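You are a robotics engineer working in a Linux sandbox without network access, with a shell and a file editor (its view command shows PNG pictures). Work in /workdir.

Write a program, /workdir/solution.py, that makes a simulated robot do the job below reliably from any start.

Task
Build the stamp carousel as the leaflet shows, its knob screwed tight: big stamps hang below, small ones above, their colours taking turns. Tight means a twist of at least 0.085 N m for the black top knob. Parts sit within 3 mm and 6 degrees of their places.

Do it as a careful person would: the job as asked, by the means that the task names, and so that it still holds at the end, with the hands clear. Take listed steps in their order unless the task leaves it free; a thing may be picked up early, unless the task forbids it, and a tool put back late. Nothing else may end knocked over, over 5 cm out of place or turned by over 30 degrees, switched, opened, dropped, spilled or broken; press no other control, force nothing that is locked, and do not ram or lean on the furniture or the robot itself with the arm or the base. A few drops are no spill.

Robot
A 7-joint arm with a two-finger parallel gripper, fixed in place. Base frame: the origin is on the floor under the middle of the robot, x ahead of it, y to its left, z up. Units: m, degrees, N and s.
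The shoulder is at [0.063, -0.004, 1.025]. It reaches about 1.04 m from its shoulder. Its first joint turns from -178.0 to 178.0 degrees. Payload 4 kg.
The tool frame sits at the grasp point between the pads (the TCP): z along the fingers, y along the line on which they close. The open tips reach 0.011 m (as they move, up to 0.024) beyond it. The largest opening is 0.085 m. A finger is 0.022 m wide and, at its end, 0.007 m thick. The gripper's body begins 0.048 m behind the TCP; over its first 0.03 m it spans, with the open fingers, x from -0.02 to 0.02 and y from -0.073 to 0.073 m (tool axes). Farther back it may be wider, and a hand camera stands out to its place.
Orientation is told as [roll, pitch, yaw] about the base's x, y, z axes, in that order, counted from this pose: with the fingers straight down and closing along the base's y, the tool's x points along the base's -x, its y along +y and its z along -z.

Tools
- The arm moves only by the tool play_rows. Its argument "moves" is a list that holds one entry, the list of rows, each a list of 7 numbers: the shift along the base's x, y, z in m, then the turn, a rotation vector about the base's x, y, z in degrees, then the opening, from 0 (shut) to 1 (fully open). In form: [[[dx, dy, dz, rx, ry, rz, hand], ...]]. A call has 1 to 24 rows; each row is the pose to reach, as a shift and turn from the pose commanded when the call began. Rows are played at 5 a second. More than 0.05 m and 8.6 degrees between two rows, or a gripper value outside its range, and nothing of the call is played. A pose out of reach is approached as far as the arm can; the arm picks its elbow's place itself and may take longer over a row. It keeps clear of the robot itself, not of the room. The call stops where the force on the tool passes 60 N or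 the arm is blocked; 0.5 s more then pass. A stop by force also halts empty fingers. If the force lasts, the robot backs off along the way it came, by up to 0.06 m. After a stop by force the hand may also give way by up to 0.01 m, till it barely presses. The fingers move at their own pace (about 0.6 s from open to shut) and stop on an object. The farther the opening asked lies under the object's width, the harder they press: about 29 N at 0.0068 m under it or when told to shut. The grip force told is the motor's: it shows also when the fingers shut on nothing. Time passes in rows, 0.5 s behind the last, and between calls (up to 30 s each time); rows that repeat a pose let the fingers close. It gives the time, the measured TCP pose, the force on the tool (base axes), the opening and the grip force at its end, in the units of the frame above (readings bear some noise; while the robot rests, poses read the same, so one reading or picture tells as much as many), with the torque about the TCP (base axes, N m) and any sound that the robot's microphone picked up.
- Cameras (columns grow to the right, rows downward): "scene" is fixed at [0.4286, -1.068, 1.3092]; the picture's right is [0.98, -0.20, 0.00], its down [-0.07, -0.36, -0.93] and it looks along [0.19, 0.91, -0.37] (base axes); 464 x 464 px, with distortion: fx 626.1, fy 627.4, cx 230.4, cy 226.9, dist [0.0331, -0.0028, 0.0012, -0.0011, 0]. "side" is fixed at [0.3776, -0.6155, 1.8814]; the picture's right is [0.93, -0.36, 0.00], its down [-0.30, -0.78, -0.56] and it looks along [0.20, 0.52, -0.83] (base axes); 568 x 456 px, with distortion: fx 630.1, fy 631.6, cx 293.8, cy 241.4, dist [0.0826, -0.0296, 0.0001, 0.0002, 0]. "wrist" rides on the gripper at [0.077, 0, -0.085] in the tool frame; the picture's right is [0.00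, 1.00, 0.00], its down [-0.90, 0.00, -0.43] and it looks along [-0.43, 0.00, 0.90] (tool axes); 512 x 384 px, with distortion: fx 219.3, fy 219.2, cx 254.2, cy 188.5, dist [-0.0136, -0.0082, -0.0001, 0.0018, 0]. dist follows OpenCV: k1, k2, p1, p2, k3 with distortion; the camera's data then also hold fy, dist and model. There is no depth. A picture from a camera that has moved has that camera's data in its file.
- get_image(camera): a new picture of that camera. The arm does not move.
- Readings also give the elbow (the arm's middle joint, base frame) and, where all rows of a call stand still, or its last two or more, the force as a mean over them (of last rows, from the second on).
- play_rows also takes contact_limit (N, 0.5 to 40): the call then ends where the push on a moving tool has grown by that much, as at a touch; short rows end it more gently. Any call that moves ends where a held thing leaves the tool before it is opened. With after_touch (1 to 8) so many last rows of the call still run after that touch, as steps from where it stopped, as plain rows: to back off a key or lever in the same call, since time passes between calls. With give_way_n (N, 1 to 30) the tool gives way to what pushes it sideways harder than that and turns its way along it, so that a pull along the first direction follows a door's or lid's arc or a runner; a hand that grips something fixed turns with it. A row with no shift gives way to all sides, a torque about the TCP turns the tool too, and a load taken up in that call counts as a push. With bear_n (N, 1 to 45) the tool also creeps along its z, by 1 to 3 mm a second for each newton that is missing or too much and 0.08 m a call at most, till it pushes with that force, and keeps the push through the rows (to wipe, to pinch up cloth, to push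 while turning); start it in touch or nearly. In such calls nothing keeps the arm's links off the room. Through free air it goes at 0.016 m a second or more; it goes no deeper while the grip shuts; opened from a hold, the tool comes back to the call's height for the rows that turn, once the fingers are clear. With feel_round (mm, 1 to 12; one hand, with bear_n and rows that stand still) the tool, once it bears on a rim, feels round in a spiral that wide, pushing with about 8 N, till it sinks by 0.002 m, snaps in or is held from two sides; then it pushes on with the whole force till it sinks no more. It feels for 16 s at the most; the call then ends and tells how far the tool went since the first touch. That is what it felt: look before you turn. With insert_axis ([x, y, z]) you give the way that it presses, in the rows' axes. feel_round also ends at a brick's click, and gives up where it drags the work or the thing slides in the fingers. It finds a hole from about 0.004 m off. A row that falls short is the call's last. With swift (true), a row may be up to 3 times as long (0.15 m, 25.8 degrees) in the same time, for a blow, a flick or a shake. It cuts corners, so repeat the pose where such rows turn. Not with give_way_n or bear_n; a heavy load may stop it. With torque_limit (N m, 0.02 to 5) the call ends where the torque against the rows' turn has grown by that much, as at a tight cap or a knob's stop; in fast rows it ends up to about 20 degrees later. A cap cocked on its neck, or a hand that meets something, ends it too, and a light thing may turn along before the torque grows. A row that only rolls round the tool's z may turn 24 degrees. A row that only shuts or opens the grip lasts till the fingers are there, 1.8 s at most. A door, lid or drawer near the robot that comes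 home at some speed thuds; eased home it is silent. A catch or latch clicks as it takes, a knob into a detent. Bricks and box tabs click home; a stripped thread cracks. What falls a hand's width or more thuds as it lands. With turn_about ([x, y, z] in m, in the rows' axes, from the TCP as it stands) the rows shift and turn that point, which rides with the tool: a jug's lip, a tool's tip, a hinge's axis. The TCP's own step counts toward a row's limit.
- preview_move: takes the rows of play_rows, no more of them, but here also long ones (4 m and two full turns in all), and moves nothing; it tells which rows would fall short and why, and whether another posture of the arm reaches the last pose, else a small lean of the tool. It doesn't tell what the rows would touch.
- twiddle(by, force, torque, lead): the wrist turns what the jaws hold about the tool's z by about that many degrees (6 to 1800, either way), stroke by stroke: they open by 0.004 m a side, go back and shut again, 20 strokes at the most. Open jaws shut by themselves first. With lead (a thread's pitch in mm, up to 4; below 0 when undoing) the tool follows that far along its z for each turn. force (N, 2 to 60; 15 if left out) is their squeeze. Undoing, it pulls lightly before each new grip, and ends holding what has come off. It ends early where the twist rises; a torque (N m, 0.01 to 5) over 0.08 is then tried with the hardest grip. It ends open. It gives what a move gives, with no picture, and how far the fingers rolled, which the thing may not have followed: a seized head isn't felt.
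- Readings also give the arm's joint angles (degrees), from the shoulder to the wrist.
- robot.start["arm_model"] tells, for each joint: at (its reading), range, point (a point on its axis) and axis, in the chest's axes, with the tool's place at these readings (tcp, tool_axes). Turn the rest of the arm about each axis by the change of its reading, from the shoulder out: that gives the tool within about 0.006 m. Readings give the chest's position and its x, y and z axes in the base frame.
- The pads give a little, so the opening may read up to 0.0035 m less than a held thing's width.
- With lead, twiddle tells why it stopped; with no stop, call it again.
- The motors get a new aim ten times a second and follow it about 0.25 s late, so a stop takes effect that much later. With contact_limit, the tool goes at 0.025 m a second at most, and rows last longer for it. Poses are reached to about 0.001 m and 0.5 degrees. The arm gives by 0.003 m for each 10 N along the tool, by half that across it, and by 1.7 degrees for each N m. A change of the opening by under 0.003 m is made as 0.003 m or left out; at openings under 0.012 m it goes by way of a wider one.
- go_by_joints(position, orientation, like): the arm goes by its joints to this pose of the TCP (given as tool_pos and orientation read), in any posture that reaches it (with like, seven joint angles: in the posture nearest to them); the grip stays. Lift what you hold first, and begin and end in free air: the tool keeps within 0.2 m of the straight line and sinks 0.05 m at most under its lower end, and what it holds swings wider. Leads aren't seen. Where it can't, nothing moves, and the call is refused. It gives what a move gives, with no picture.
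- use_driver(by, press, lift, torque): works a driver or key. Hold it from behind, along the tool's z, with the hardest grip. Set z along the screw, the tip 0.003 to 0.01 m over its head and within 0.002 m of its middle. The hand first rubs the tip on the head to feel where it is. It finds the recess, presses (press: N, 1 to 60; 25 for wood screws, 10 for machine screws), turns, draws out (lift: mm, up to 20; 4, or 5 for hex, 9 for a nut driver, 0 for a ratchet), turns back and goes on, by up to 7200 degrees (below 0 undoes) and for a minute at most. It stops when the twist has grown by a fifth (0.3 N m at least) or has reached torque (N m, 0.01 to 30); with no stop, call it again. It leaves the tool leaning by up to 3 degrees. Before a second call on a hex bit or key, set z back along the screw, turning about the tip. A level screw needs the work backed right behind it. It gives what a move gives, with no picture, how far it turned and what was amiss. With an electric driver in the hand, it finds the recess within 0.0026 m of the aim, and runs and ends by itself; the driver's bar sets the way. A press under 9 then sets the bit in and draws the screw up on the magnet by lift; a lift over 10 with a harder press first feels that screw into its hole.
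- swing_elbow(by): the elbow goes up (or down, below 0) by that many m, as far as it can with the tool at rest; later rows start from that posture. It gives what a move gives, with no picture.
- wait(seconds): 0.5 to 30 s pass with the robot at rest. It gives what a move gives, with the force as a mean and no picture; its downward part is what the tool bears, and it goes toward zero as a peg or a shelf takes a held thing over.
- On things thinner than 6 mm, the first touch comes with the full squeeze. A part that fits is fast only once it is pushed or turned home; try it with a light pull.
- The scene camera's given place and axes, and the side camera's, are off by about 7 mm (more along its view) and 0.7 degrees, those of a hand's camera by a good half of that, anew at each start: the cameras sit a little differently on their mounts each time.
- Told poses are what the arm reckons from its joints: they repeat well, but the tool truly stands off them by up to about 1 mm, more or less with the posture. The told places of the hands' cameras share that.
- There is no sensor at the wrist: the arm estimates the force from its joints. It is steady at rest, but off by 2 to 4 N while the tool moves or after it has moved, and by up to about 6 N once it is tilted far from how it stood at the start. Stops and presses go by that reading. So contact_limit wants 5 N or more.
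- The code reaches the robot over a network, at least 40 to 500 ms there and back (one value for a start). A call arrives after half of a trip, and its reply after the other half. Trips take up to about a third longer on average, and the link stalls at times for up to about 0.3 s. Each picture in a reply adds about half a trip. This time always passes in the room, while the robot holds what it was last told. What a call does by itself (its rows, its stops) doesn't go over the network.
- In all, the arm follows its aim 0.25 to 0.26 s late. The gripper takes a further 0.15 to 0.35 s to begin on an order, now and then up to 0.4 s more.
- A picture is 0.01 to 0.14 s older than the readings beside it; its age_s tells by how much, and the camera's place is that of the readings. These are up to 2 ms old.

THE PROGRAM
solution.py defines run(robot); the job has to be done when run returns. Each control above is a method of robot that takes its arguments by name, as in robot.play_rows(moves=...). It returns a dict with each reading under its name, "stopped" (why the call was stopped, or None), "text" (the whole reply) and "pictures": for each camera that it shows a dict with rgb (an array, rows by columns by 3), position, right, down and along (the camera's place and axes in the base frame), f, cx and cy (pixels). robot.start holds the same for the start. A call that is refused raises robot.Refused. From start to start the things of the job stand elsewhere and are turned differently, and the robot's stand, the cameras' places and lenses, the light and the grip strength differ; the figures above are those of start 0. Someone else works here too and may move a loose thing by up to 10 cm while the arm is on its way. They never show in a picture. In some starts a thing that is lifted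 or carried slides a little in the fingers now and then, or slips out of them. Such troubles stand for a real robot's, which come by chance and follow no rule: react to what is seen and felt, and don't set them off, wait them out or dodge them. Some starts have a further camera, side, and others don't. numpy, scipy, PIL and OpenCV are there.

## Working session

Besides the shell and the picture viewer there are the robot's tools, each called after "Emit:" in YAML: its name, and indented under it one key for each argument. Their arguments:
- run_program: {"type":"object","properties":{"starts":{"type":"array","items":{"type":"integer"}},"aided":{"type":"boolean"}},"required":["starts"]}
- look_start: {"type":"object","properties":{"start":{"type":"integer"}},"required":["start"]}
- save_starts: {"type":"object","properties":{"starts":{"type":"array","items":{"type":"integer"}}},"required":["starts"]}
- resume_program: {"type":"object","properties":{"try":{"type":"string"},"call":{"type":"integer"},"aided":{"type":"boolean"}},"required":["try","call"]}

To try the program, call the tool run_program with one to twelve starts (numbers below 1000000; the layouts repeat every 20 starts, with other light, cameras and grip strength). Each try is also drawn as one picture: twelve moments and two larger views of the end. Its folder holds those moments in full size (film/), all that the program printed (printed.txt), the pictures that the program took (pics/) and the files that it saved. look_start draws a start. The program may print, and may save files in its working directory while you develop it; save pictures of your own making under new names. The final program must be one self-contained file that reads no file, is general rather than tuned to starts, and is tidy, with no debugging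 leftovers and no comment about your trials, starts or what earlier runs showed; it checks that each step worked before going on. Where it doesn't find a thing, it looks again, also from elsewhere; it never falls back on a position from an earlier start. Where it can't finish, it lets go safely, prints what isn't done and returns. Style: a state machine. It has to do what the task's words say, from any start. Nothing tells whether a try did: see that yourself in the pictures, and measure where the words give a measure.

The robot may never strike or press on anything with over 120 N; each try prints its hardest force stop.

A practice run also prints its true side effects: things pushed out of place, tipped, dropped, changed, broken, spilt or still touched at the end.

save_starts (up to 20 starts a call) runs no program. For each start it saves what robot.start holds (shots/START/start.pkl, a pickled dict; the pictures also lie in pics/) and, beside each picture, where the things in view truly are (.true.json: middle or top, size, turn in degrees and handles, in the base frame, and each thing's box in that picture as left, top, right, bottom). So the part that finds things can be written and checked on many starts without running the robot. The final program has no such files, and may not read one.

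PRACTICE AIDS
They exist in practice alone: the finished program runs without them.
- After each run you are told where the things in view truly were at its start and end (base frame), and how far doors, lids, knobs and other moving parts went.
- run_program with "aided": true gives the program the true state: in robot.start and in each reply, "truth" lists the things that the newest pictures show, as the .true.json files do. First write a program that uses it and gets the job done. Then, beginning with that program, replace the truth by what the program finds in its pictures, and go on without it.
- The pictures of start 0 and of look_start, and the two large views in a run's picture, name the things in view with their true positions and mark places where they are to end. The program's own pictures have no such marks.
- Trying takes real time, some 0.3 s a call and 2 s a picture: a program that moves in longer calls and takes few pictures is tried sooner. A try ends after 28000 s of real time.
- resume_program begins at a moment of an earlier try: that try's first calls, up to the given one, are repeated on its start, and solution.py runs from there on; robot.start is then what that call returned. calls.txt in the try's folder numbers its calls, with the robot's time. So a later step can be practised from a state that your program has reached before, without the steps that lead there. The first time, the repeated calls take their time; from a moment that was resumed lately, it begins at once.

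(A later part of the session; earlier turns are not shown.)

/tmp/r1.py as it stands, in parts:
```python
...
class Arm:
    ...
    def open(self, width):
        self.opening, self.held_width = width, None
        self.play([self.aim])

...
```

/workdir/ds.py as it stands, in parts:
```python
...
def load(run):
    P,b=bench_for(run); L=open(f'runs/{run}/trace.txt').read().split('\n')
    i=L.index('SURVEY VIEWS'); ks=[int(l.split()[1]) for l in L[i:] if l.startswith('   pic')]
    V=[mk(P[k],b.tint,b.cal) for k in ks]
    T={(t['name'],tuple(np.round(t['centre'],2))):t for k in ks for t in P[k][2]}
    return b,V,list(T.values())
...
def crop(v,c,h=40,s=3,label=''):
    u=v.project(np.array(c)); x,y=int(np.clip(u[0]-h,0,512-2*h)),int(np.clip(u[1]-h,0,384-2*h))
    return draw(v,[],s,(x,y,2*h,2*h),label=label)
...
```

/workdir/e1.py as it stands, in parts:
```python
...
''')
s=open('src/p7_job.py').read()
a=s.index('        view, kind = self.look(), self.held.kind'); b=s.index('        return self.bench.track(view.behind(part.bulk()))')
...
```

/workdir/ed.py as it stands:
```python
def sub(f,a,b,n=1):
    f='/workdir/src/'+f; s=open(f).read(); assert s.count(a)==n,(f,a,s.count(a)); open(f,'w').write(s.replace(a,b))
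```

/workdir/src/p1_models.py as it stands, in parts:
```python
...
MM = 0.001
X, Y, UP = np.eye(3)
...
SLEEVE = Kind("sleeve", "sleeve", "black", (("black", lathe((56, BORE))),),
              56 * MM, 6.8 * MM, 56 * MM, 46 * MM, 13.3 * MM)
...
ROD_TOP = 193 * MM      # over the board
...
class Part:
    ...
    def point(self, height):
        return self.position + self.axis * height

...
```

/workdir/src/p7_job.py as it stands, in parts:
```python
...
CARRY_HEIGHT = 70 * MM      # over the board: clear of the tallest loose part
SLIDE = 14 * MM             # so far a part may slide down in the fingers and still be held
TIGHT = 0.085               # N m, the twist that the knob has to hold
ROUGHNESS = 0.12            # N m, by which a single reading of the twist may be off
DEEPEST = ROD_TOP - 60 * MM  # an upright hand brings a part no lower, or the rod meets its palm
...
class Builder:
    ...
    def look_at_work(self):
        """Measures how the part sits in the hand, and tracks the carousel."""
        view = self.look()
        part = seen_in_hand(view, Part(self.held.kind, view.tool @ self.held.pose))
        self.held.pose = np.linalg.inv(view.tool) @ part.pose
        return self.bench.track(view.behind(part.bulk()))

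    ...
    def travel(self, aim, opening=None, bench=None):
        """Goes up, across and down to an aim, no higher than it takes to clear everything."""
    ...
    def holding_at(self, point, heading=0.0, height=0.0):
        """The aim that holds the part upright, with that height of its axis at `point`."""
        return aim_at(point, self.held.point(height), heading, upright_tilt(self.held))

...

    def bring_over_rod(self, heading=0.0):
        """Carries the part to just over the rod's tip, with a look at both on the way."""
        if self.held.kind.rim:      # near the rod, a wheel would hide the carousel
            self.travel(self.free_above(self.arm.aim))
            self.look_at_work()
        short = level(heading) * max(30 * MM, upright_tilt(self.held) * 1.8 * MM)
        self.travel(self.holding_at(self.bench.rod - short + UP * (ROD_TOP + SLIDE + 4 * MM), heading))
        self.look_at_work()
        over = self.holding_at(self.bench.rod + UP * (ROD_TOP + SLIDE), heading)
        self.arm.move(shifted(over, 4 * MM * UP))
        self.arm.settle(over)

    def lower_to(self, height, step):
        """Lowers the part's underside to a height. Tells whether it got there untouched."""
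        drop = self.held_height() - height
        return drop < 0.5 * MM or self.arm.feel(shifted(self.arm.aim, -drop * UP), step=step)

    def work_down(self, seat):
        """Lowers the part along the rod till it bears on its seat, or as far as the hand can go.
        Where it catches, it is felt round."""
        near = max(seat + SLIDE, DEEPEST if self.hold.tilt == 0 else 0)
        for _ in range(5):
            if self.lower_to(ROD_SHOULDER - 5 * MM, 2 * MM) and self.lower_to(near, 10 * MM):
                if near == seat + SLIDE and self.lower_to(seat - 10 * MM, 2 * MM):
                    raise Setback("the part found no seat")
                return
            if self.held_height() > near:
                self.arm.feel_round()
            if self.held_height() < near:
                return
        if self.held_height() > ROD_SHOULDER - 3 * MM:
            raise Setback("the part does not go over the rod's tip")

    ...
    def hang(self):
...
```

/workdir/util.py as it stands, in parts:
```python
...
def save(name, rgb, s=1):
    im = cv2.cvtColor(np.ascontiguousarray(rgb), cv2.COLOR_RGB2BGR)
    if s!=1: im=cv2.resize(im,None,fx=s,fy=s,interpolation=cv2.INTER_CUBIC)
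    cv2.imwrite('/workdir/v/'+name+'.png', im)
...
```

Emit:
run_program:
  starts: [48,49,50,51,52,53,54,55,56,57]

```text
start 48: the program ran to its end; ended at 862 s after 429 calls; force stops 0; side effects: none; picture: runs/039_start48/film.png
truly, at the start (base frame, m): carousel foot middle [0.71, 0.021, 0.841], turned -88.0 degrees; steel sleeve middle [0.559, 0.079, 0.772], turned -88.0 degrees; white washer middle [0.612, 0.08, 0.754], turned -88.0 degrees; big stamp wheel middle [0.722, 0.196, 0.756], turned -88.0 degrees; big red stamp middle [0.61, 0.146, 0.773], turned -88.0 degrees; big blue stamp middle [0.552, 0.144, 0.773], turned -88.0 degrees; big red stamp middle [0.608, 0.208, 0.773], turned -88.0 degrees; big blue stamp middle [0.55, 0.206, 0.773], turned -88.0 degrees; big red stamp middle [0.548, 0.268, 0.773], turned -88.0 degrees; big blue stamp middle [0.606, 0.27, 0.773], turned -88.0 degrees; steel sleeve middle [0.562, -0.045, 0.772], turned -88.0 degrees; white washer middle [0.615, -0.044, 0.754], turned -88.0 degrees; small stamp wheel middle [0.74, -0.143, 0.756], turned -88.0 degrees; small green stamp middle [0.617, -0.11, 0.768], turned -88.0 degrees; small yellow stamp middle [0.559, -0.111, 0.768], turned -88.0 degrees; small green stamp middle [0.619, -0.172, 0.768], turned -88.0 degrees
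truly, at the end (base frame, m): carousel foot middle [0.71, 0.021, 0.841], turned -88.0 degrees; steel sleeve middle [0.71, 0.021, 0.871], turned -86.0 degrees; white washer middle [0.71, 0.021, 0.9], turned -118.0 degrees; big stamp wheel middle [0.711, 0.021, 0.831], turned -88.0 degrees; big red stamp middle [0.659, 0.048, 0.81], turned -146.0 degrees; big blue stamp middle [0.708, 0.078, 0.81], turned 152.0 degrees; big red stamp middle [0.758, 0.052, 0.81], turned 94.0 degrees; big blue stamp middle [0.761, -0.005, 0.81], turned 35.0 degrees; big red stamp middle [0.713, -0.037, 0.81], turned -25.0 degrees; big blue stamp middle [0.662, -0.011, 0.81], turned -86.0 degrees; steel sleeve middle [0.711, 0.021, 0.788], turned -101.0 degrees; white washer middle [0.711, 0.021, 0.817], turned -161.0 degrees; small stamp wheel middle [0.71, 0.021, 0.914], turned -88.0 degrees; small green stamp middle [0.675, 0.039, 0.896], turned -149.0 degrees; small yellow stamp middle [0.709, 0.059, 0.896], turned 150.0 degrees; small green stamp middle [0.744, 0.041, 0.896], turned 91.0 degrees
The carousel is built, and its knob is tight.

start 49: the program ran to its end; ended at 1058 s after 485 calls; force stops 0; side effects: none; picture: runs/039_start49/film.png
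truly, at the start (base frame, m): carousel foot middle [0.725, 0.057, 0.841], turned -87.0 degrees; steel sleeve middle [0.572, 0.111, 0.772], turned -87.0 degrees; white washer middle [0.625, 0.114, 0.754], turned -87.0 degrees; big stamp wheel middle [0.733, 0.232, 0.756], turned -87.0 degrees; big red stamp middle [0.621, 0.18, 0.773], turned -87.0 degrees; big blue stamp middle [0.563, 0.177, 0.773], turned -87.0 degrees; big red stamp middle [0.618, 0.241, 0.773], turned -87.0 degrees; big blue stamp middle [0.56, 0.238, 0.773], turned -87.0 degrees; big red stamp middle [0.557, 0.3, 0.773], turned -87.0 degrees; big blue stamp middle [0.615, 0.303, 0.773], turned -87.0 degrees; steel sleeve middle [0.578, -0.013, 0.772], turned -87.0 degrees; white washer middle [0.631, -0.01, 0.754], turned -87.0 degrees; small stamp wheel middle [0.758, -0.107, 0.756], turned -87.0 degrees; small green stamp middle [0.635, -0.076, 0.768], turned -87.0 degrees; small yellow stamp middle [0.577, -0.079, 0.768], turned -87.0 degrees; small green stamp middle [0.638, -0.138, 0.768], turned -87.0 degrees
truly, at the end (base frame, m): carousel foot middle [0.725, 0.057, 0.841], turned -87.0 degrees; steel sleeve middle [0.725, 0.057, 0.871], turned -85.0 degrees; white washer middle [0.725, 0.057, 0.817], turned 64.0 degrees; big stamp wheel middle [0.725, 0.057, 0.831], turned -87.0 degrees; big red stamp middle [0.673, 0.084, 0.81], turned -148.0 degrees; big blue stamp middle [0.722, 0.114, 0.81], turned 151.0 degrees; big red stamp middle [0.773, 0.089, 0.81], turned 92.0 degrees; big blue stamp middle [0.776, 0.031, 0.81], turned 34.0 degrees; big red stamp middle [0.728, -0.001, 0.81], turned -27.0 degrees; big blue stamp middle [0.677, 0.025, 0.81], turned -87.0 degrees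; steel sleeve middle [0.725, 0.057, 0.788], turned -100.0 degrees; white washer middle [0.725, 0.056, 0.9], turned -127.0 degrees; small stamp wheel middle [0.725, 0.057, 0.914], turned -87.0 degrees; small green stamp middle [0.689, 0.076, 0.896], turned -149.0 degrees; small yellow stamp middle [0.723, 0.097, 0.896], turned 150.0 degrees; small green stamp middle [0.758, 0.078, 0.896], turned 91.0 degrees
Setback in HANG: the part slipped out of the fingers
Setback in THREAD: the part slipped out of the fingers
Setback in HANG: the part slipped out of the fingers
The carousel is built, and its knob is tight.

start 50: the program ran to its end; ended at 1003 s after 428 calls; force stops 0; side effects: none; picture: runs/039_start50/film.png
truly, at the start (base frame, m): carousel foot middle [0.72, 0.021, 0.841], turned -91.0 degrees; steel sleeve middle [0.571, 0.085, 0.772], turned -91.0 degrees; white washer middle [0.624, 0.084, 0.754], turned -91.0 degrees; big stamp wheel middle [0.739, 0.195, 0.756], turned -91.0 degrees; big red stamp middle [0.625, 0.15, 0.773], turned -91.0 degrees; big blue stamp middle [0.567, 0.151, 0.773], turned -91.0 degrees; big red stamp middle [0.626, 0.212, 0.773], turned -91.0 degrees; big blue stamp middle [0.568, 0.213, 0.773], turned -91.0 degrees; big red stamp middle [0.568, 0.275, 0.773], turned -91.0 degrees; big blue stamp middle [0.626, 0.274, 0.773], turned -91.0 degrees; steel sleeve middle [0.569, -0.039, 0.772], turned -91.0 degrees; white washer middle [0.622, -0.04, 0.754], turned -91.0 degrees; small stamp wheel middle [0.743, -0.145, 0.756], turned -91.0 degrees; small green stamp middle [0.621, -0.106, 0.768], turned -91.0 degrees; small yellow stamp middle [0.563, -0.105, 0.768], turned -91.0 degrees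; small green stamp middle [0.62, -0.168, 0.768], turned -91.0 degrees
truly, at the end (base frame, m): carousel foot middle [0.72, 0.02, 0.841], turned -90.0 degrees; steel sleeve middle [0.72, 0.02, 0.871], turned -87.0 degrees; white washer middle [0.72, 0.02, 0.817], turned 66.0 degrees; big stamp wheel middle [0.72, 0.02, 0.831], turned -90.0 degrees; big red stamp middle [0.671, 0.049, 0.81], turned -146.0 degrees; big blue stamp middle [0.72, 0.077, 0.81], turned 153.0 degrees; big red stamp middle [0.77, 0.049, 0.81], turned 93.0 degrees; big blue stamp middle [0.77, -0.009, 0.81], turned 33.0 degrees; big red stamp middle [0.721, -0.037, 0.81], turned -27.0 degrees; big blue stamp middle [0.67, -0.01, 0.81], turned -86.0 degrees; steel sleeve middle [0.72, 0.02, 0.788], turned -104.0 degrees; white washer middle [0.72, 0.02, 0.9], turned 175.0 degrees; small stamp wheel middle [0.72, 0.02, 0.914], turned -91.0 degrees; small green stamp middle [0.686, 0.041, 0.896], turned -150.0 degrees; small yellow stamp middle [0.721, 0.061, 0.896], turned 150.0 degrees; small green stamp middle [0.755, 0.039, 0.896], turned 90.0 degrees
The carousel is built, and its knob is tight.

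start 51: the program ran to its end; ended at 916 s after 432 calls; force stops 0; side effects: none; picture: runs/039_start51/film.png
truly, at the start (base frame, m): carousel foot middle [0.715, 0.05, 0.841], turned -90.0 degrees; steel sleeve middle [0.565, 0.112, 0.772], turned -90.0 degrees; white washer middle [0.618, 0.112, 0.754], turned -90.0 degrees; big stamp wheel middle [0.732, 0.225, 0.756], turned -90.0 degrees; big red stamp middle [0.618, 0.178, 0.773], turned -90.0 degrees; big blue stamp middle [0.56, 0.178, 0.773], turned -90.0 degrees; big red stamp middle [0.618, 0.24, 0.773], turned -90.0 degrees; big blue stamp middle [0.56, 0.24, 0.773], turned -90.0 degrees; big red stamp middle [0.56, 0.302, 0.773], turned -90.0 degrees; big blue stamp middle [0.618, 0.302, 0.773], turned -90.0 degrees; steel sleeve middle [0.565, -0.012, 0.772], turned -90.0 degrees; white washer middle [0.618, -0.012, 0.754], turned -90.0 degrees; small stamp wheel middle [0.74, -0.115, 0.756], turned -90.0 degrees; small green stamp middle [0.618, -0.078, 0.768], turned -90.0 degrees; small yellow stamp middle [0.56, -0.078, 0.768], turned -90.0 degrees; small green stamp middle [0.618, -0.14, 0.768], turned -90.0 degrees
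truly, at the end (base frame, m): carousel foot middle [0.715, 0.05, 0.841], turned -90.0 degrees; steel sleeve middle [0.715, 0.049, 0.788], turned -120.0 degrees; white washer middle [0.715, 0.049, 0.817], turned 66.0 degrees; big stamp wheel middle [0.715, 0.049, 0.831], turned -90.0 degrees; big red stamp middle [0.665, 0.078, 0.81], turned -147.0 degrees; big blue stamp middle [0.714, 0.106, 0.81], turned 153.0 degrees; big red stamp middle [0.765, 0.079, 0.81], turned 92.0 degrees; big blue stamp middle [0.765, 0.022, 0.81], turned 33.0 degrees; big red stamp middle [0.716, -0.008, 0.81], turned -26.0 degrees; big blue stamp middle [0.666, 0.019, 0.81], turned -87.0 degrees; steel sleeve middle [0.715, 0.049, 0.871], turned -88.0 degrees; white washer middle [0.715, 0.049, 0.9], turned -127.0 degrees; small stamp wheel middle [0.715, 0.049, 0.914], turned -90.0 degrees; small green stamp middle [0.681, 0.068, 0.896], turned -149.0 degrees; small yellow stamp middle [0.716, 0.089, 0.896], turned 148.0 degrees; small green stamp middle [0.75, 0.069, 0.896], turned 91.0 degrees
The carousel is built, and its knob is tight.

start 52: the program ran to its end; ended at 1080 s after 428 calls; force stops 0; side effects: none; picture: runs/039_start52/film.png
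truly, at the start (base frame, m): carousel foot middle [0.723, 0.042, 0.841], turned -89.0 degrees; steel sleeve middle [0.572, 0.102, 0.772], turned -89.0 degrees; white washer middle [0.625, 0.103, 0.754], turned -89.0 degrees; big stamp wheel middle [0.737, 0.218, 0.756], turned -89.0 degrees; big red stamp middle [0.624, 0.169, 0.773], turned -89.0 degrees; big blue stamp middle [0.566, 0.168, 0.773], turned -89.0 degrees; big red stamp middle [0.623, 0.231, 0.773], turned -89.0 degrees; big blue stamp middle [0.565, 0.23, 0.773], turned -89.0 degrees; big red stamp middle [0.564, 0.292, 0.773], turned -89.0 degrees; big blue stamp middle [0.622, 0.293, 0.773], turned -89.0 degrees; steel sleeve middle [0.574, -0.022, 0.772], turned -89.0 degrees; white washer middle [0.627, -0.021, 0.754], turned -89.0 degrees; small stamp wheel middle [0.751, -0.122, 0.756], turned -89.0 degrees; small green stamp middle [0.628, -0.087, 0.768], turned -89.0 degrees; small yellow stamp middle [0.57, -0.088, 0.768], turned -89.0 degrees; small green stamp middle [0.629, -0.149, 0.768], turned -89.0 degrees
truly, at the end (base frame, m): carousel foot middle [0.723, 0.042, 0.841], turned -88.0 degrees; steel sleeve middle [0.723, 0.041, 0.871], turned -85.0 degrees; white washer middle [0.723, 0.041, 0.9], turned -127.0 degrees; big stamp wheel middle [0.723, 0.042, 0.831], turned -89.0 degrees; big red stamp middle [0.672, 0.07, 0.81], turned -147.0 degrees; big blue stamp middle [0.721, 0.099, 0.81], turned 153.0 degrees; big red stamp middle [0.771, 0.071, 0.81], turned 93.0 degrees; big blue stamp middle [0.773, 0.015, 0.81], turned 33.0 degrees; big red stamp middle [0.725, -0.015, 0.81], turned -27.0 degrees; big blue stamp middle [0.673, 0.011, 0.81], turned -87.0 degrees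; steel sleeve middle [0.723, 0.042, 0.788], turned -103.0 degrees; white washer middle [0.723, 0.042, 0.817], turned -112.0 degrees; small stamp wheel middle [0.723, 0.041, 0.914], turned -88.0 degrees; small green stamp middle [0.688, 0.061, 0.896], turned -149.0 degrees; small yellow stamp middle [0.722, 0.08, 0.896], turned 149.0 degrees; small green stamp middle [0.756, 0.062, 0.896], turned 90.0 degrees
The carousel is built, and its knob is tight.

start 53: the program ran to its end; ended at 873 s after 425 calls; force stops 0; side effects: none; picture: runs/039_start53/film.png
truly, at the start (base frame, m): carousel foot middle [0.728, 0.018, 0.841], turned -88.0 degrees; steel sleeve middle [0.576, 0.076, 0.772], turned -88.0 degrees; white washer middle [0.629, 0.077, 0.754], turned -88.0 degrees; big stamp wheel middle [0.74, 0.193, 0.756], turned -88.0 degrees; big red stamp middle [0.627, 0.143, 0.773], turned -88.0 degrees; big blue stamp middle [0.569, 0.141, 0.773], turned -88.0 degrees; big red stamp middle [0.625, 0.205, 0.773], turned -88.0 degrees; big blue stamp middle [0.567, 0.203, 0.773], turned -88.0 degrees; big red stamp middle [0.566, 0.265, 0.773], turned -88.0 degrees; big blue stamp middle [0.624, 0.267, 0.773], turned -88.0 degrees; steel sleeve middle [0.58, -0.048, 0.772], turned -88.0 degrees; white washer middle [0.633, -0.047, 0.754], turned -88.0 degrees; small stamp wheel middle [0.757, -0.146, 0.756], turned -88.0 degrees; small green stamp middle [0.634, -0.113, 0.768], turned -88.0 degrees; small yellow stamp middle [0.576, -0.114, 0.768], turned -88.0 degrees; small green stamp middle [0.636, -0.175, 0.768], turned -88.0 degrees
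truly, at the end (base frame, m): carousel foot middle [0.728, 0.018, 0.841], turned -88.0 degrees; steel sleeve middle [0.727, 0.018, 0.871], turned -87.0 degrees; white washer middle [0.728, 0.018, 0.817], turned 71.0 degrees; big stamp wheel middle [0.728, 0.018, 0.831], turned -88.0 degrees; big red stamp middle [0.678, 0.045, 0.81], turned -147.0 degrees; big blue stamp middle [0.725, 0.075, 0.81], turned 152.0 degrees; big red stamp middle [0.775, 0.048, 0.81], turned 92.0 degrees; big blue stamp middle [0.779, -0.009, 0.81], turned 34.0 degrees; big red stamp middle [0.731, -0.038, 0.81], turned -26.0 degrees; big blue stamp middle [0.68, -0.012, 0.81], turned -88.0 degrees; steel sleeve middle [0.728, 0.018, 0.788], turned -101.0 degrees; white washer middle [0.728, 0.017, 0.9], turned -125.0 degrees; small stamp wheel middle [0.728, 0.018, 0.914], turned -88.0 degrees; small green stamp middle [0.692, 0.037, 0.896], turned -147.0 degrees; small yellow stamp middle [0.727, 0.058, 0.896], turned 150.0 degrees; small green stamp middle [0.761, 0.04, 0.896], turned 92.0 degrees
The carousel is built, and its knob is tight.

start 54: the program ran to its end; ended at 1004 s after 495 calls; force stops 0; side effects: none; picture: runs/039_start54/film.png
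truly, at the start (base frame, m): carousel foot middle [0.712, 0.061, 0.841], turned -88.0 degrees; steel sleeve middle [0.56, 0.118, 0.772], turned -88.0 degrees; white washer middle [0.613, 0.12, 0.754], turned -88.0 degrees; big stamp wheel middle [0.724, 0.236, 0.756], turned -88.0 degrees; big red stamp middle [0.611, 0.186, 0.773], turned -88.0 degrees; big blue stamp middle [0.553, 0.184, 0.773], turned -88.0 degrees; big red stamp middle [0.609, 0.248, 0.773], turned -88.0 degrees; big blue stamp middle [0.551, 0.246, 0.773], turned -88.0 degrees; big red stamp middle [0.55, 0.308, 0.773], turned -88.0 degrees; big blue stamp middle [0.607, 0.31, 0.773], turned -88.0 degrees; steel sleeve middle [0.564, -0.006, 0.772], turned -88.0 degrees; white washer middle [0.617, -0.004, 0.754], turned -88.0 degrees; small stamp wheel middle [0.742, -0.103, 0.756], turned -88.0 degrees; small green stamp middle [0.619, -0.07, 0.768], turned -88.0 degrees; small yellow stamp middle [0.561, -0.072, 0.768], turned -88.0 degrees; small green stamp middle [0.621, -0.132, 0.768], turned -88.0 degrees
truly, at the end (base frame, m): carousel foot middle [0.711, 0.06, 0.841], turned -87.0 degrees; steel sleeve middle [0.711, 0.06, 0.788], turned -130.0 degrees; white washer middle [0.711, 0.06, 0.9], turned -132.0 degrees; big stamp wheel middle [0.711, 0.06, 0.831], turned -87.0 degrees; big red stamp middle [0.66, 0.086, 0.81], turned -146.0 degrees; big blue stamp middle [0.708, 0.117, 0.81], turned 154.0 degrees; big red stamp middle [0.76, 0.092, 0.81], turned 95.0 degrees; big blue stamp middle [0.763, 0.034, 0.81], turned 35.0 degrees; big red stamp middle [0.715, 0.002, 0.81], turned -25.0 degrees; big blue stamp middle [0.663, 0.027, 0.81], turned -86.0 degrees; steel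 sleeve middle [0.711, 0.06, 0.871], turned -88.0 degrees; white washer middle [0.712, 0.06, 0.817], turned -139.0 degrees; small stamp wheel middle [0.711, 0.06, 0.914], turned -88.0 degrees; small green stamp middle [0.677, 0.077, 0.896], turned -150.0 degrees; small yellow stamp middle [0.709, 0.098, 0.896], turned 154.0 degrees; small green stamp middle [0.744, 0.08, 0.896], turned 93.0 degrees
Setback in THREAD: the part slipped out of the fingers
Setback in GRASP: the big wheel is not where it was
The carousel is built, and its knob is tight.

start 55: the program ran to its end; ended at 996 s after 499 calls; force stops 0; side effects: none; picture: runs/039_start55/film.png
truly, at the start (base frame, m): carousel foot middle [0.715, 0.05, 0.841], turned -90.0 degrees; steel sleeve middle [0.565, 0.112, 0.772], turned -90.0 degrees; white washer middle [0.618, 0.112, 0.754], turned -90.0 degrees; big stamp wheel middle [0.732, 0.225, 0.756], turned -90.0 degrees; big red stamp middle [0.618, 0.178, 0.773], turned -90.0 degrees; big blue stamp middle [0.56, 0.178, 0.773], turned -90.0 degrees; big red stamp middle [0.618, 0.24, 0.773], turned -90.0 degrees; big blue stamp middle [0.56, 0.24, 0.773], turned -90.0 degrees; big red stamp middle [0.56, 0.302, 0.773], turned -90.0 degrees; big blue stamp middle [0.618, 0.302, 0.773], turned -90.0 degrees; steel sleeve middle [0.565, -0.012, 0.772], turned -90.0 degrees; white washer middle [0.618, -0.012, 0.754], turned -90.0 degrees; small stamp wheel middle [0.74, -0.115, 0.756], turned -90.0 degrees; small green stamp middle [0.618, -0.078, 0.768], turned -90.0 degrees; small yellow stamp middle [0.56, -0.078, 0.768], turned -90.0 degrees; small green stamp middle [0.618, -0.14, 0.768], turned -90.0 degrees
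truly, at the end (base frame, m): carousel foot middle [0.715, 0.05, 0.841], turned -89.0 degrees; steel sleeve middle [0.715, 0.049, 0.871], turned 21.0 degrees; white washer middle [0.715, 0.049, 0.9], turned -107.0 degrees; big stamp wheel middle [0.715, 0.05, 0.831], turned -89.0 degrees; big red stamp middle [0.665, 0.078, 0.81], turned -147.0 degrees; big blue stamp middle [0.714, 0.107, 0.81], turned 153.0 degrees; big red stamp middle [0.765, 0.08, 0.81], turned 93.0 degrees; big blue stamp middle [0.766, 0.022, 0.81], turned 34.0 degrees; big red stamp middle [0.716, -0.008, 0.81], turned -27.0 degrees; big blue stamp middle [0.666, 0.019, 0.81], turned -86.0 degrees; steel sleeve middle [0.715, 0.05, 0.788], turned -57.0 degrees; white washer middle [0.715, 0.05, 0.817], turned -167.0 degrees; small stamp wheel middle [0.715, 0.049, 0.914], turned -89.0 degrees; small green stamp middle [0.68, 0.068, 0.896], turned -149.0 degrees; small yellow stamp middle [0.715, 0.088, 0.896], turned 151.0 degrees; small green stamp middle [0.749, 0.07, 0.896], turned 91.0 degrees
Setback in THREAD: the part slipped out of the fingers
Setback in GRASP: the fingers did not get hold of the small wheel
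The carousel is built, and its knob is tight.

start 56: the program ran to its end; ended at 891 s after 426 calls; force stops 0; side effects: none; picture: runs/039_start56/film.png
truly, at the start (base frame, m): carousel foot middle [0.713, 0.062, 0.841], turned -89.0 degrees; steel sleeve middle [0.562, 0.122, 0.772], turned -89.0 degrees; white washer middle [0.615, 0.123, 0.754], turned -89.0 degrees; big stamp wheel middle [0.727, 0.237, 0.756], turned -89.0 degrees; big red stamp middle [0.614, 0.189, 0.773], turned -89.0 degrees; big blue stamp middle [0.556, 0.188, 0.773], turned -89.0 degrees; big red stamp middle [0.613, 0.251, 0.773], turned -89.0 degrees; big blue stamp middle [0.555, 0.25, 0.773], turned -89.0 degrees; big red stamp middle [0.554, 0.312, 0.773], turned -89.0 degrees; big blue stamp middle [0.612, 0.313, 0.773], turned -89.0 degrees; steel sleeve middle [0.564, -0.002, 0.772], turned -89.0 degrees; white washer middle [0.617, -0.001, 0.754], turned -89.0 degrees; small stamp wheel middle [0.74, -0.102, 0.756], turned -89.0 degrees; small green stamp middle [0.617, -0.067, 0.768], turned -89.0 degrees; small yellow stamp middle [0.559, -0.068, 0.768], turned -89.0 degrees; small green stamp middle [0.618, -0.129, 0.768], turned -89.0 degrees
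truly, at the end (base frame, m): carousel foot middle [0.713, 0.062, 0.841], turned -88.0 degrees; steel sleeve middle [0.713, 0.062, 0.788], turned -117.0 degrees; white washer middle [0.713, 0.062, 0.9], turned 162.0 degrees; big stamp wheel middle [0.713, 0.063, 0.831], turned -87.0 degrees; big red stamp middle [0.661, 0.089, 0.81], turned -146.0 degrees; big blue stamp middle [0.709, 0.119, 0.81], turned 155.0 degrees; big red stamp middle [0.761, 0.094, 0.81], turned 95.0 degrees; big blue stamp middle [0.764, 0.036, 0.81], turned 35.0 degrees; big red stamp middle [0.716, 0.005, 0.81], turned -25.0 degrees; big blue stamp middle [0.665, 0.031, 0.81], turned -85.0 degrees; steel sleeve middle [0.713, 0.063, 0.871], turned -85.0 degrees; white washer middle [0.713, 0.062, 0.817], turned -161.0 degrees; small stamp wheel middle [0.713, 0.063, 0.914], turned -89.0 degrees; small green stamp middle [0.678, 0.082, 0.896], turned -149.0 degrees; small yellow stamp middle [0.713, 0.103, 0.896], turned 150.0 degrees; small green stamp middle [0.747, 0.083, 0.896], turned 90.0 degrees
The carousel is built, and its knob is tight.

start 57: the program ran to its end; ended at 1097 s after 515 calls; force stops 0; side effects: none; picture: runs/039_start57/film.png
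truly, at the start (base frame, m): carousel foot middle [0.725, 0.061, 0.841], turned -88.0 degrees; steel sleeve middle [0.573, 0.119, 0.772], turned -88.0 degrees; white washer middle [0.626, 0.12, 0.754], turned -88.0 degrees; big stamp wheel middle [0.737, 0.237, 0.756], turned -88.0 degrees; big red stamp middle [0.624, 0.186, 0.773], turned -88.0 degrees; big blue stamp middle [0.566, 0.184, 0.773], turned -88.0 degrees; big red stamp middle [0.622, 0.248, 0.773], turned -88.0 degrees; big blue stamp middle [0.564, 0.246, 0.773], turned -88.0 degrees; big red stamp middle [0.563, 0.308, 0.773], turned -88.0 degrees; big blue stamp middle [0.62, 0.31, 0.773], turned -88.0 degrees; steel sleeve middle [0.577, -0.005, 0.772], turned -88.0 degrees; white washer middle [0.63, -0.004, 0.754], turned -88.0 degrees; small stamp wheel middle [0.755, -0.103, 0.756], turned -88.0 degrees; small green stamp middle [0.632, -0.07, 0.768], turned -88.0 degrees; small yellow stamp middle [0.574, -0.072, 0.768], turned -88.0 degrees; small green stamp middle [0.634, -0.132, 0.768], turned -88.0 degrees
truly, at the end (base frame, m): carousel foot middle [0.728, 0.062, 0.841], turned -92.0 degrees; steel sleeve middle [0.729, 0.062, 0.788], turned -91.0 degrees; white washer middle [0.728, 0.062, 0.817], turned 68.0 degrees; big stamp wheel middle [0.728, 0.062, 0.831], turned -91.0 degrees; big red stamp middle [0.679, 0.092, 0.81], turned -150.0 degrees; big blue stamp middle [0.729, 0.118, 0.81], turned 149.0 degrees; big red stamp middle [0.776, 0.089, 0.81], turned 88.0 degrees; big blue stamp middle [0.775, 0.033, 0.81], turned 27.0 degrees; big red stamp middle [0.727, 0.005, 0.81], turned -30.0 degrees; big blue stamp middle [0.678, 0.035, 0.81], turned -92.0 degrees;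 steel sleeve middle [0.728, 0.062, 0.871], turned -16.0 degrees; white washer middle [0.728, 0.062, 0.9], turned -171.0 degrees; small stamp wheel middle [0.728, 0.062, 0.914], turned -91.0 degrees; small green stamp middle [0.694, 0.082, 0.896], turned -153.0 degrees; small yellow stamp middle [0.729, 0.101, 0.896], turned 147.0 degrees; small green stamp middle [0.763, 0.08, 0.896], turned 89.0 degrees
Setback in GRASP: the big wheel is not where it was
Setback in HANG: the part slipped out of the fingers
Setback in CHECK: the sleeve is not in its place
Setback in GRASP: the part slipped out of the fingers
The carousel is built, and its knob is tight.
```

```bash
cd /workdir; ls runs/039_start57 runs/039_start57/film; ls runs/039_start57/pics | tail -4; python -c "
from PIL import Image
import glob
for f in sorted(glob.glob('runs/039_start57/film/*'))[-3:]: print(f,Image.open(f).size)"
```

```text
runs/039_start57:
calls.txt
film
film.png
pics
printed.txt
solution.py

runs/039_start57/film:
00_0s.png
01_51s.png
02_87s.png
03_126s.png
04_184s.png
05_255s.png
06_355s.png
07_493s.png
08_677s.png
09_799s.png
10_960s.png
11_1097s.png
530_wrist.json
530_wrist.png
569_wrist.json
569_wrist.png
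runs/039_start57/film/09_799s.png (640, 400)
runs/039_start57/film/10_960s.png (640, 400)
runs/039_start57/film/11_1097s.png (640, 400)
```

View /workdir/runs/039_start57/film.png

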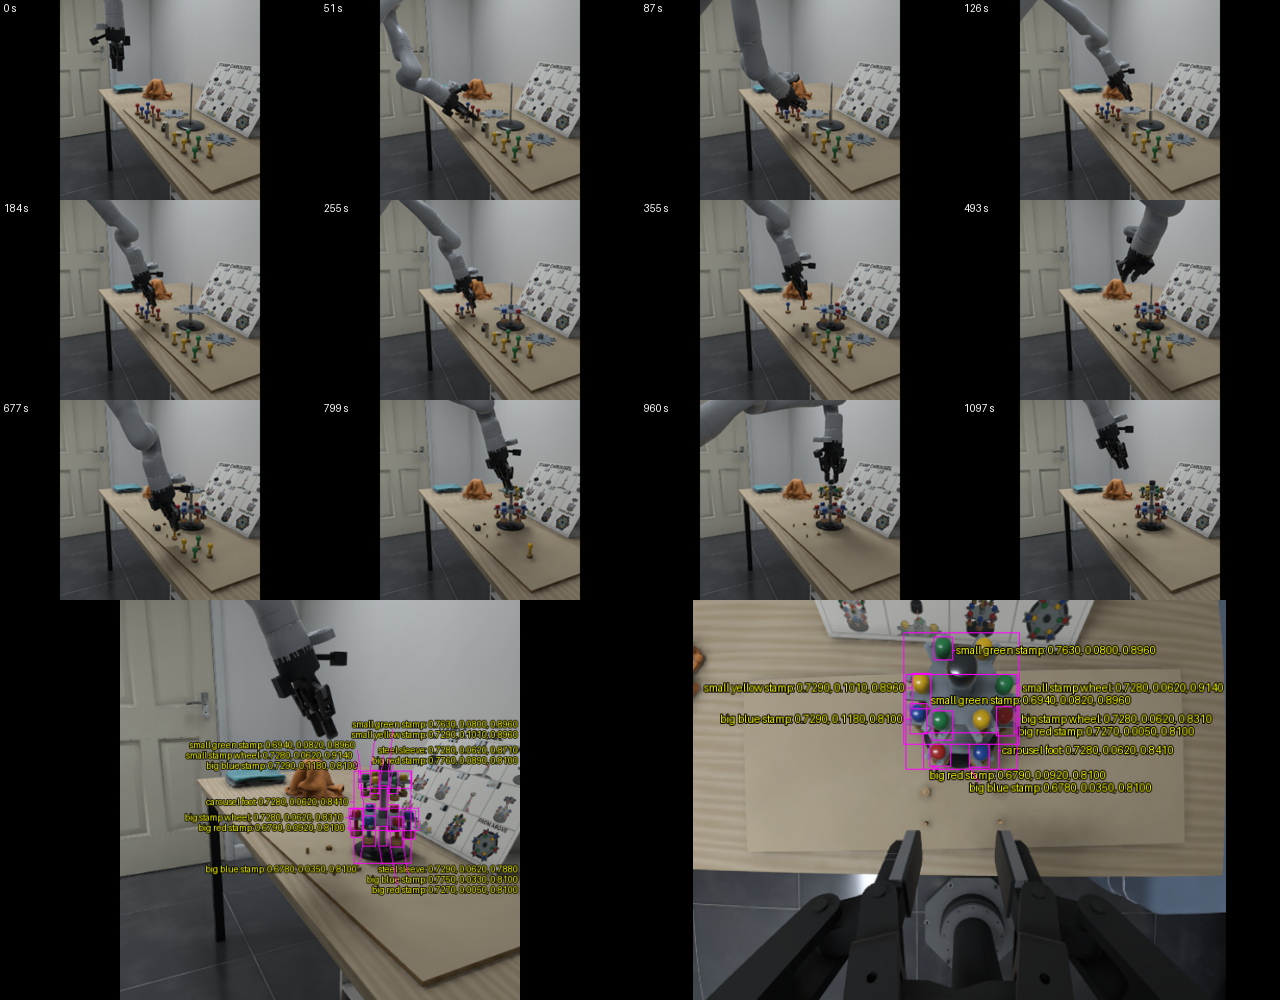

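```bash
cd /workdir && cat > endmont.py <<'E'
import sys,glob
from PIL import Image,ImageDraw
R=sorted(glob.glob('runs/%s*'%sys.argv[1])); W,H=256,256
M=Image.new('RGB',(W*5,H*((len(R)+4)//5)))
for i,r in enumerate(R):
    f=sorted(glob.glob(r+'/pics/*_wrist.png'),key=lambda s:int(s.split('/')[-1].split('_')[0]))[-1]
    im=Image.open(f).convert('RGB').crop((136,60,376,300)).resize((W,H),Image.LANCZOS).point(lambda v:255*(v/255)**.7); ImageDraw.Draw(im).text((3,3),r.split('start')[1],fill='magenta'); M.paste(im,(W*(i%5),H*(i//5)))
M.save('v/ends.png')
E
python endmont.py 039; grep -n "get_image" runs/039_start57/calls.txt | awk '$2>385 && $2<600' | tr '\n' ';' | cut -c1-900; echo; ls runs/039_start57/pics | grep png | tr '\n' ' ' | sed 's/_wrist.png//g'; cat runs/039_start57/printed.txt; awk '$2>440 && $2<500' runs/039_start57/calls.txt | head -40 | tr '\n' ';'
```

```text
220:220 392.2 s get_image;227:227 404.0 s get_image;229:229 406.8 s get_image;238:238 421.9 s get_image;246:246 437.6 s get_image;251:251 443.5 s get_image;253:253 446.4 s get_image;255:255 450.0 s get_image;257:257 460.5 s get_image;268:268 480.3 s get_image;270:270 483.2 s get_image;272:272 486.7 s get_image;275:275 495.3 s get_image;290:290 525.5 s get_image;299:299 540.7 s get_image;306:306 563.2 s get_image;308:308 566.1 s get_image;317:317 581.0 s get_image;325:325 594.4 s get_image;327:327 597.8 s get_image;

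000_scene.png 000_side.png 000 004 006 009 011 014 018 020 024 036 047 051 062 073 075 081 084 086 089 099 103 112 115 127 135 138 150 158 160 173 175 178 180 192 200 202 214 222 224 236 243 246 257 265 267 277 285 291 293 295 297 309 311 313 317 333 342 350 352 362 370 372 382 385 393 395 407 414 416 428 435 437 449 456 458 470 477 479 490 498 500 511 518 521 530 569 Setback in GRASP: the big wheel is not where it was
Setback in HANG: the part slipped out of the fingers
Setback in CHECK: the sleeve is not in its place
Setback in GRASP: the part slipped out of the fingers
The carousel is built, and its knob is tight.
248 440.2 s play_rows;249 441.4 s play_rows;250 443.3 s play_rows;251 443.5 s get_image;252 446.2 s play_rows;253 446.4 s get_image;254 449.7 s play_rows;255 450.0 s get_image;256 460.2 s play_rows;257 460.5 s get_image;258 464.0 s play_rows;259 465.8 s play_rows;260 467.0 s play_rows;261 468.5 s play_rows;262 469.8 s play_rows;263 471.3 s play_rows;264 472.7 s play_rows;265 474.4 s play_rows;266 476.3 s play_rows;267 480.1 s play_rows;268 480.3 s get_image;269 483.0 s play_rows;270 483.2 s get_image;271 486.5 s play_rows;272 486.7 s get_image;273 493.3 s play_rows;274 495.0 s play_rows;275 495.3 s get_image;276 497.5 s play_rows;277 499.3 s play_rows;
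```

View /workdir/v/ends.png

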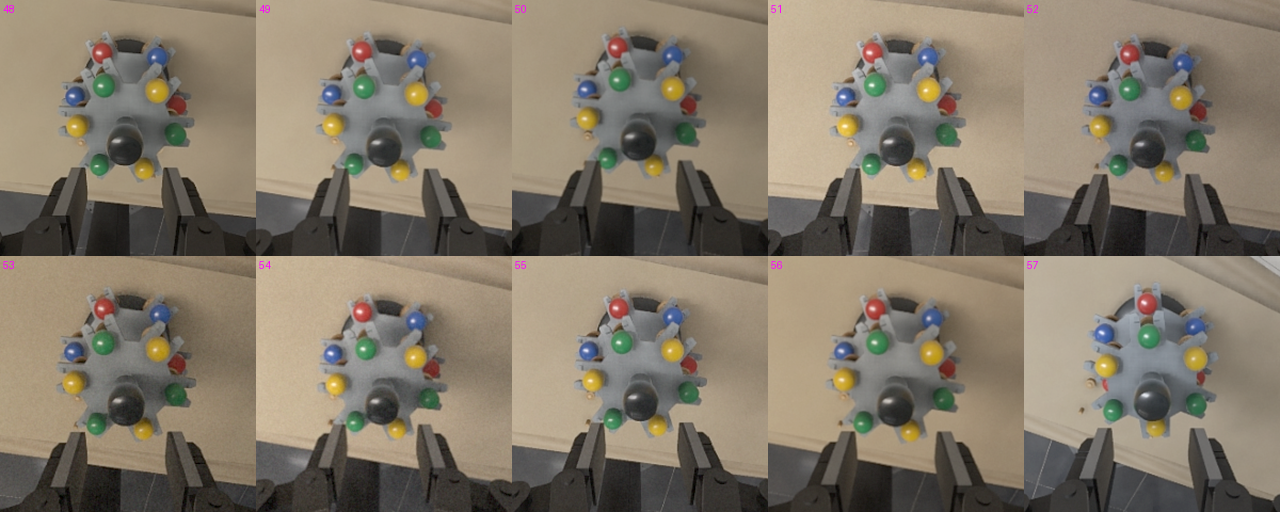

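```bash
cd /workdir && python - <<'E'
import glob
from PIL import Image,ImageDraw
r='runs/039_start57'
P=sorted(glob.glob(r+'/pics/*_wrist.png'),key=lambda s:int(s.split('/')[-1].split('_')[0]))[1:]
G=[l.split() for l in open(r+'/calls.txt') if 'get_image' in l]
print(len(P),len(G))
S=[(g,p) for g,p in zip(G,P) if 400<float(g[1])<500]
M=Image.new('RGB',(384*4,288*3))
for i,(g,p) in enumerate(S[:12]):
    im=Image.open(p).convert('RGB').resize((384,288),Image.LANCZOS).point(lambda v:255*(v/255)**.75); ImageDraw.Draw(im).text((3,3),g[0]+' '+g[1],fill='magenta'); M.paste(im,(384*(i%4),288*(i//4)))
M.save('v/s57.png')
E
awk '$2>400 && $2<440' runs/039_start57/calls.txt | tr '\n' ';'
```

```text
85 85
224 400.9 s play_rows;225 402.2 s play_rows;226 403.8 s play_rows;227 404.0 s get_image;228 406.5 s play_rows;229 406.8 s get_image;230 409.0 s play_rows;231 410.8 s play_rows;232 411.9 s play_rows;233 413.6 s play_rows;234 415.0 s play_rows;235 416.4 s play_rows;236 419.1 s play_rows;237 421.6 s play_rows;238 421.9 s get_image;239 423.2 s play_rows;240 424.3 s play_rows;241 428.1 s play_rows;242 431.6 s play_rows;243 433.8 s play_rows;244 435.6 s play_rows;245 437.3 s play_rows;246 437.6 s get_image;247 439.0 s play_rows;
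```

View /workdir/v/s57.png

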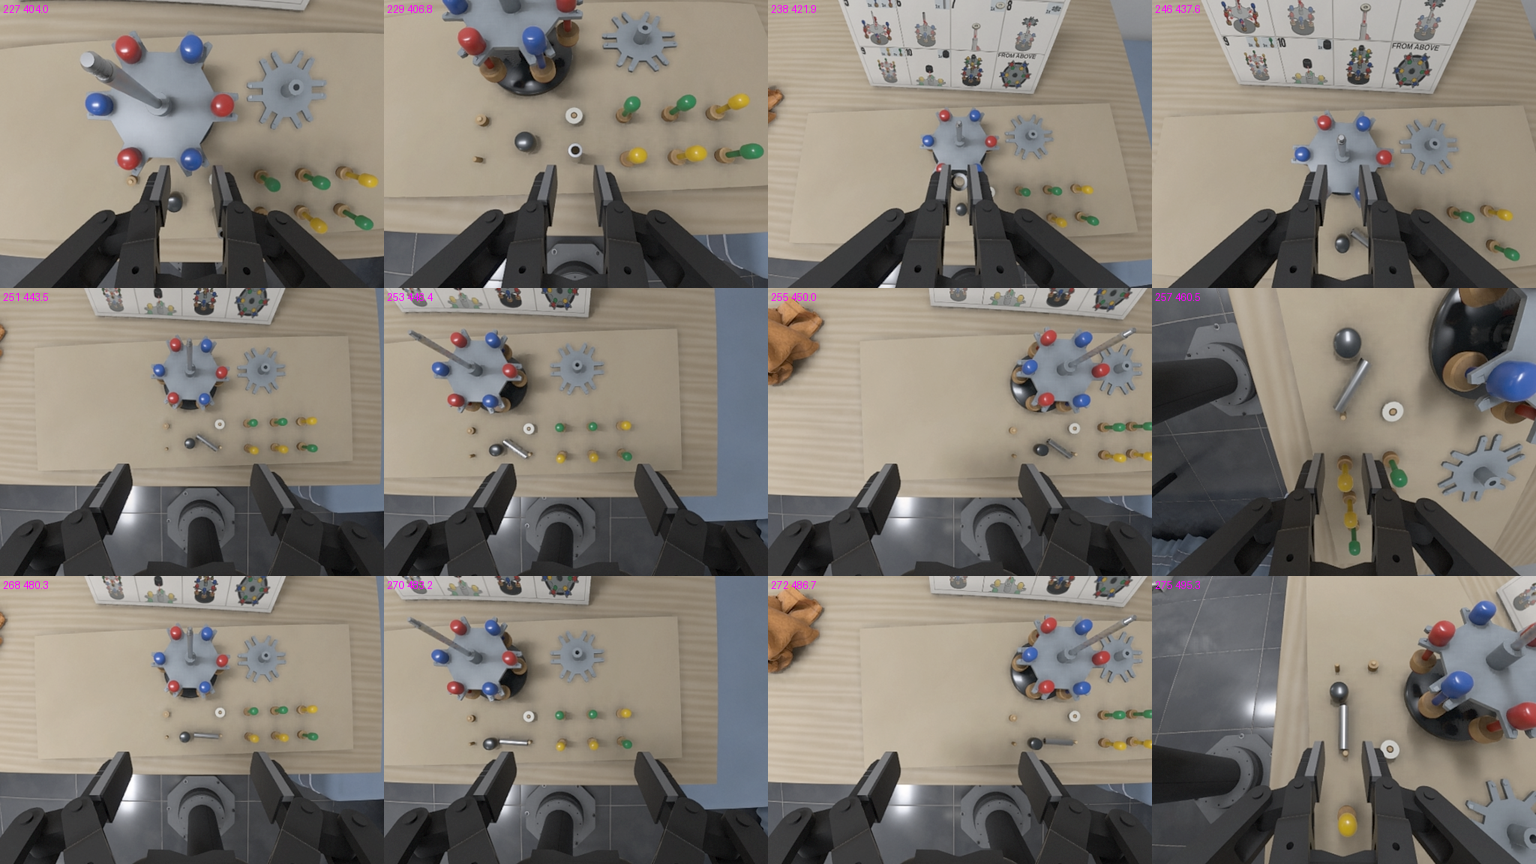

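```bash
cd /workdir && python - <<'E'
import glob,json
from PIL import Image,ImageDraw
def pics(r):
    P=sorted(glob.glob(r+'/pics/*_wrist.png'),key=lambda s:int(s.split('/')[-1].split('_')[0]))[1:]
    G=[l.split() for l in open(r+'/calls.txt') if 'get_image' in l]
    return list(zip(G,P))
a=[p for g,p in pics('runs/039_start57') if g[0]=='238'][0]
ref=json.load(open(a.replace('png','json')))
import numpy as np
out=[a]
for r in ('runs/039_start53','runs/039_start56','runs/039_start48'):
    def d(p):
        j=json.load(open(p.replace('png','json'))); return np.linalg.norm(np.subtract(j['along'],ref['along']))+10*abs(j['position'][2]-ref['position'][2])
    out.append(min((p for g,p in pics(r)),key=d))
M=Image.new('RGB',(360*4,420))
for i,p in enumerate(out):
    M.paste(Image.open(p).convert('RGB').crop((215,205,305,310)).resize((360,420),Image.BICUBIC).point(lambda v:255*(v/255)**.65),(360*i,0))
M.save('v/s57.png'); print(out)
E
```

```text
['runs/039_start57/pics/277_wrist.png', 'runs/039_start53/pics/246_wrist.png', 'runs/039_start56/pics/246_wrist.png', 'runs/039_start48/pics/245_wrist.png']
```

View /workdir/v/s57.png

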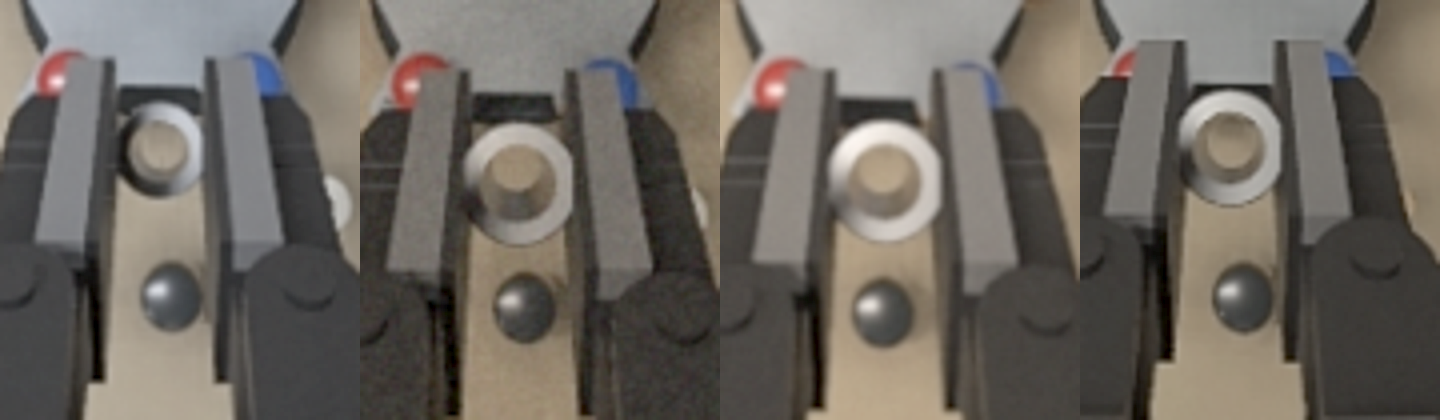

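```bash
cd /workdir && cat > e2.py <<'E'
from ed import sub
sub('p7_job.py','''SLIDE = 14 * MM             # so far a part may slide down in the fingers and still be held
''','''SLIDE = 14 * MM             # so far a short part may slide down in the fingers and still be held
''')
sub('p7_job.py','''    def bring_over_rod(self, heading=0.0):''','''    def slack(self):
        """How much lower than it was taken the held part may hang."""
        return 2 * SLIDE if self.held.kind is SLEEVE else SLIDE

    def bring_over_rod(self, heading=0.0):''')
sub('p7_job.py','''        self.travel(self.holding_at(self.bench.rod - short + UP * (ROD_TOP + SLIDE + 4 * MM), heading))
        self.look_at_work()
        over = self.holding_at(self.bench.rod + UP * (ROD_TOP + SLIDE), heading)
''','''        height = ROD_TOP + self.slack()
        self.travel(self.holding_at(self.bench.rod - short + UP * (height + 4 * MM), heading))
        self.look_at_work()
        over = self.holding_at(self.bench.rod + UP * height, heading)
''')
sub('p7_job.py','''        near = max(seat + SLIDE, DEEPEST if self.hold.tilt == 0 else 0)
''','''        near = max(seat + self.slack(), DEEPEST if self.hold.tilt == 0 else 0)
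''')
sub('p7_job.py','''                if near == seat + SLIDE and self.lower_to(seat - 10 * MM, 2 * MM):''','''                if near == seat + self.slack() and self.lower_to(seat - 10 * MM, 2 * MM):''')
E
python e2.py; ./build.sh dev
```

```text
(no output)
```

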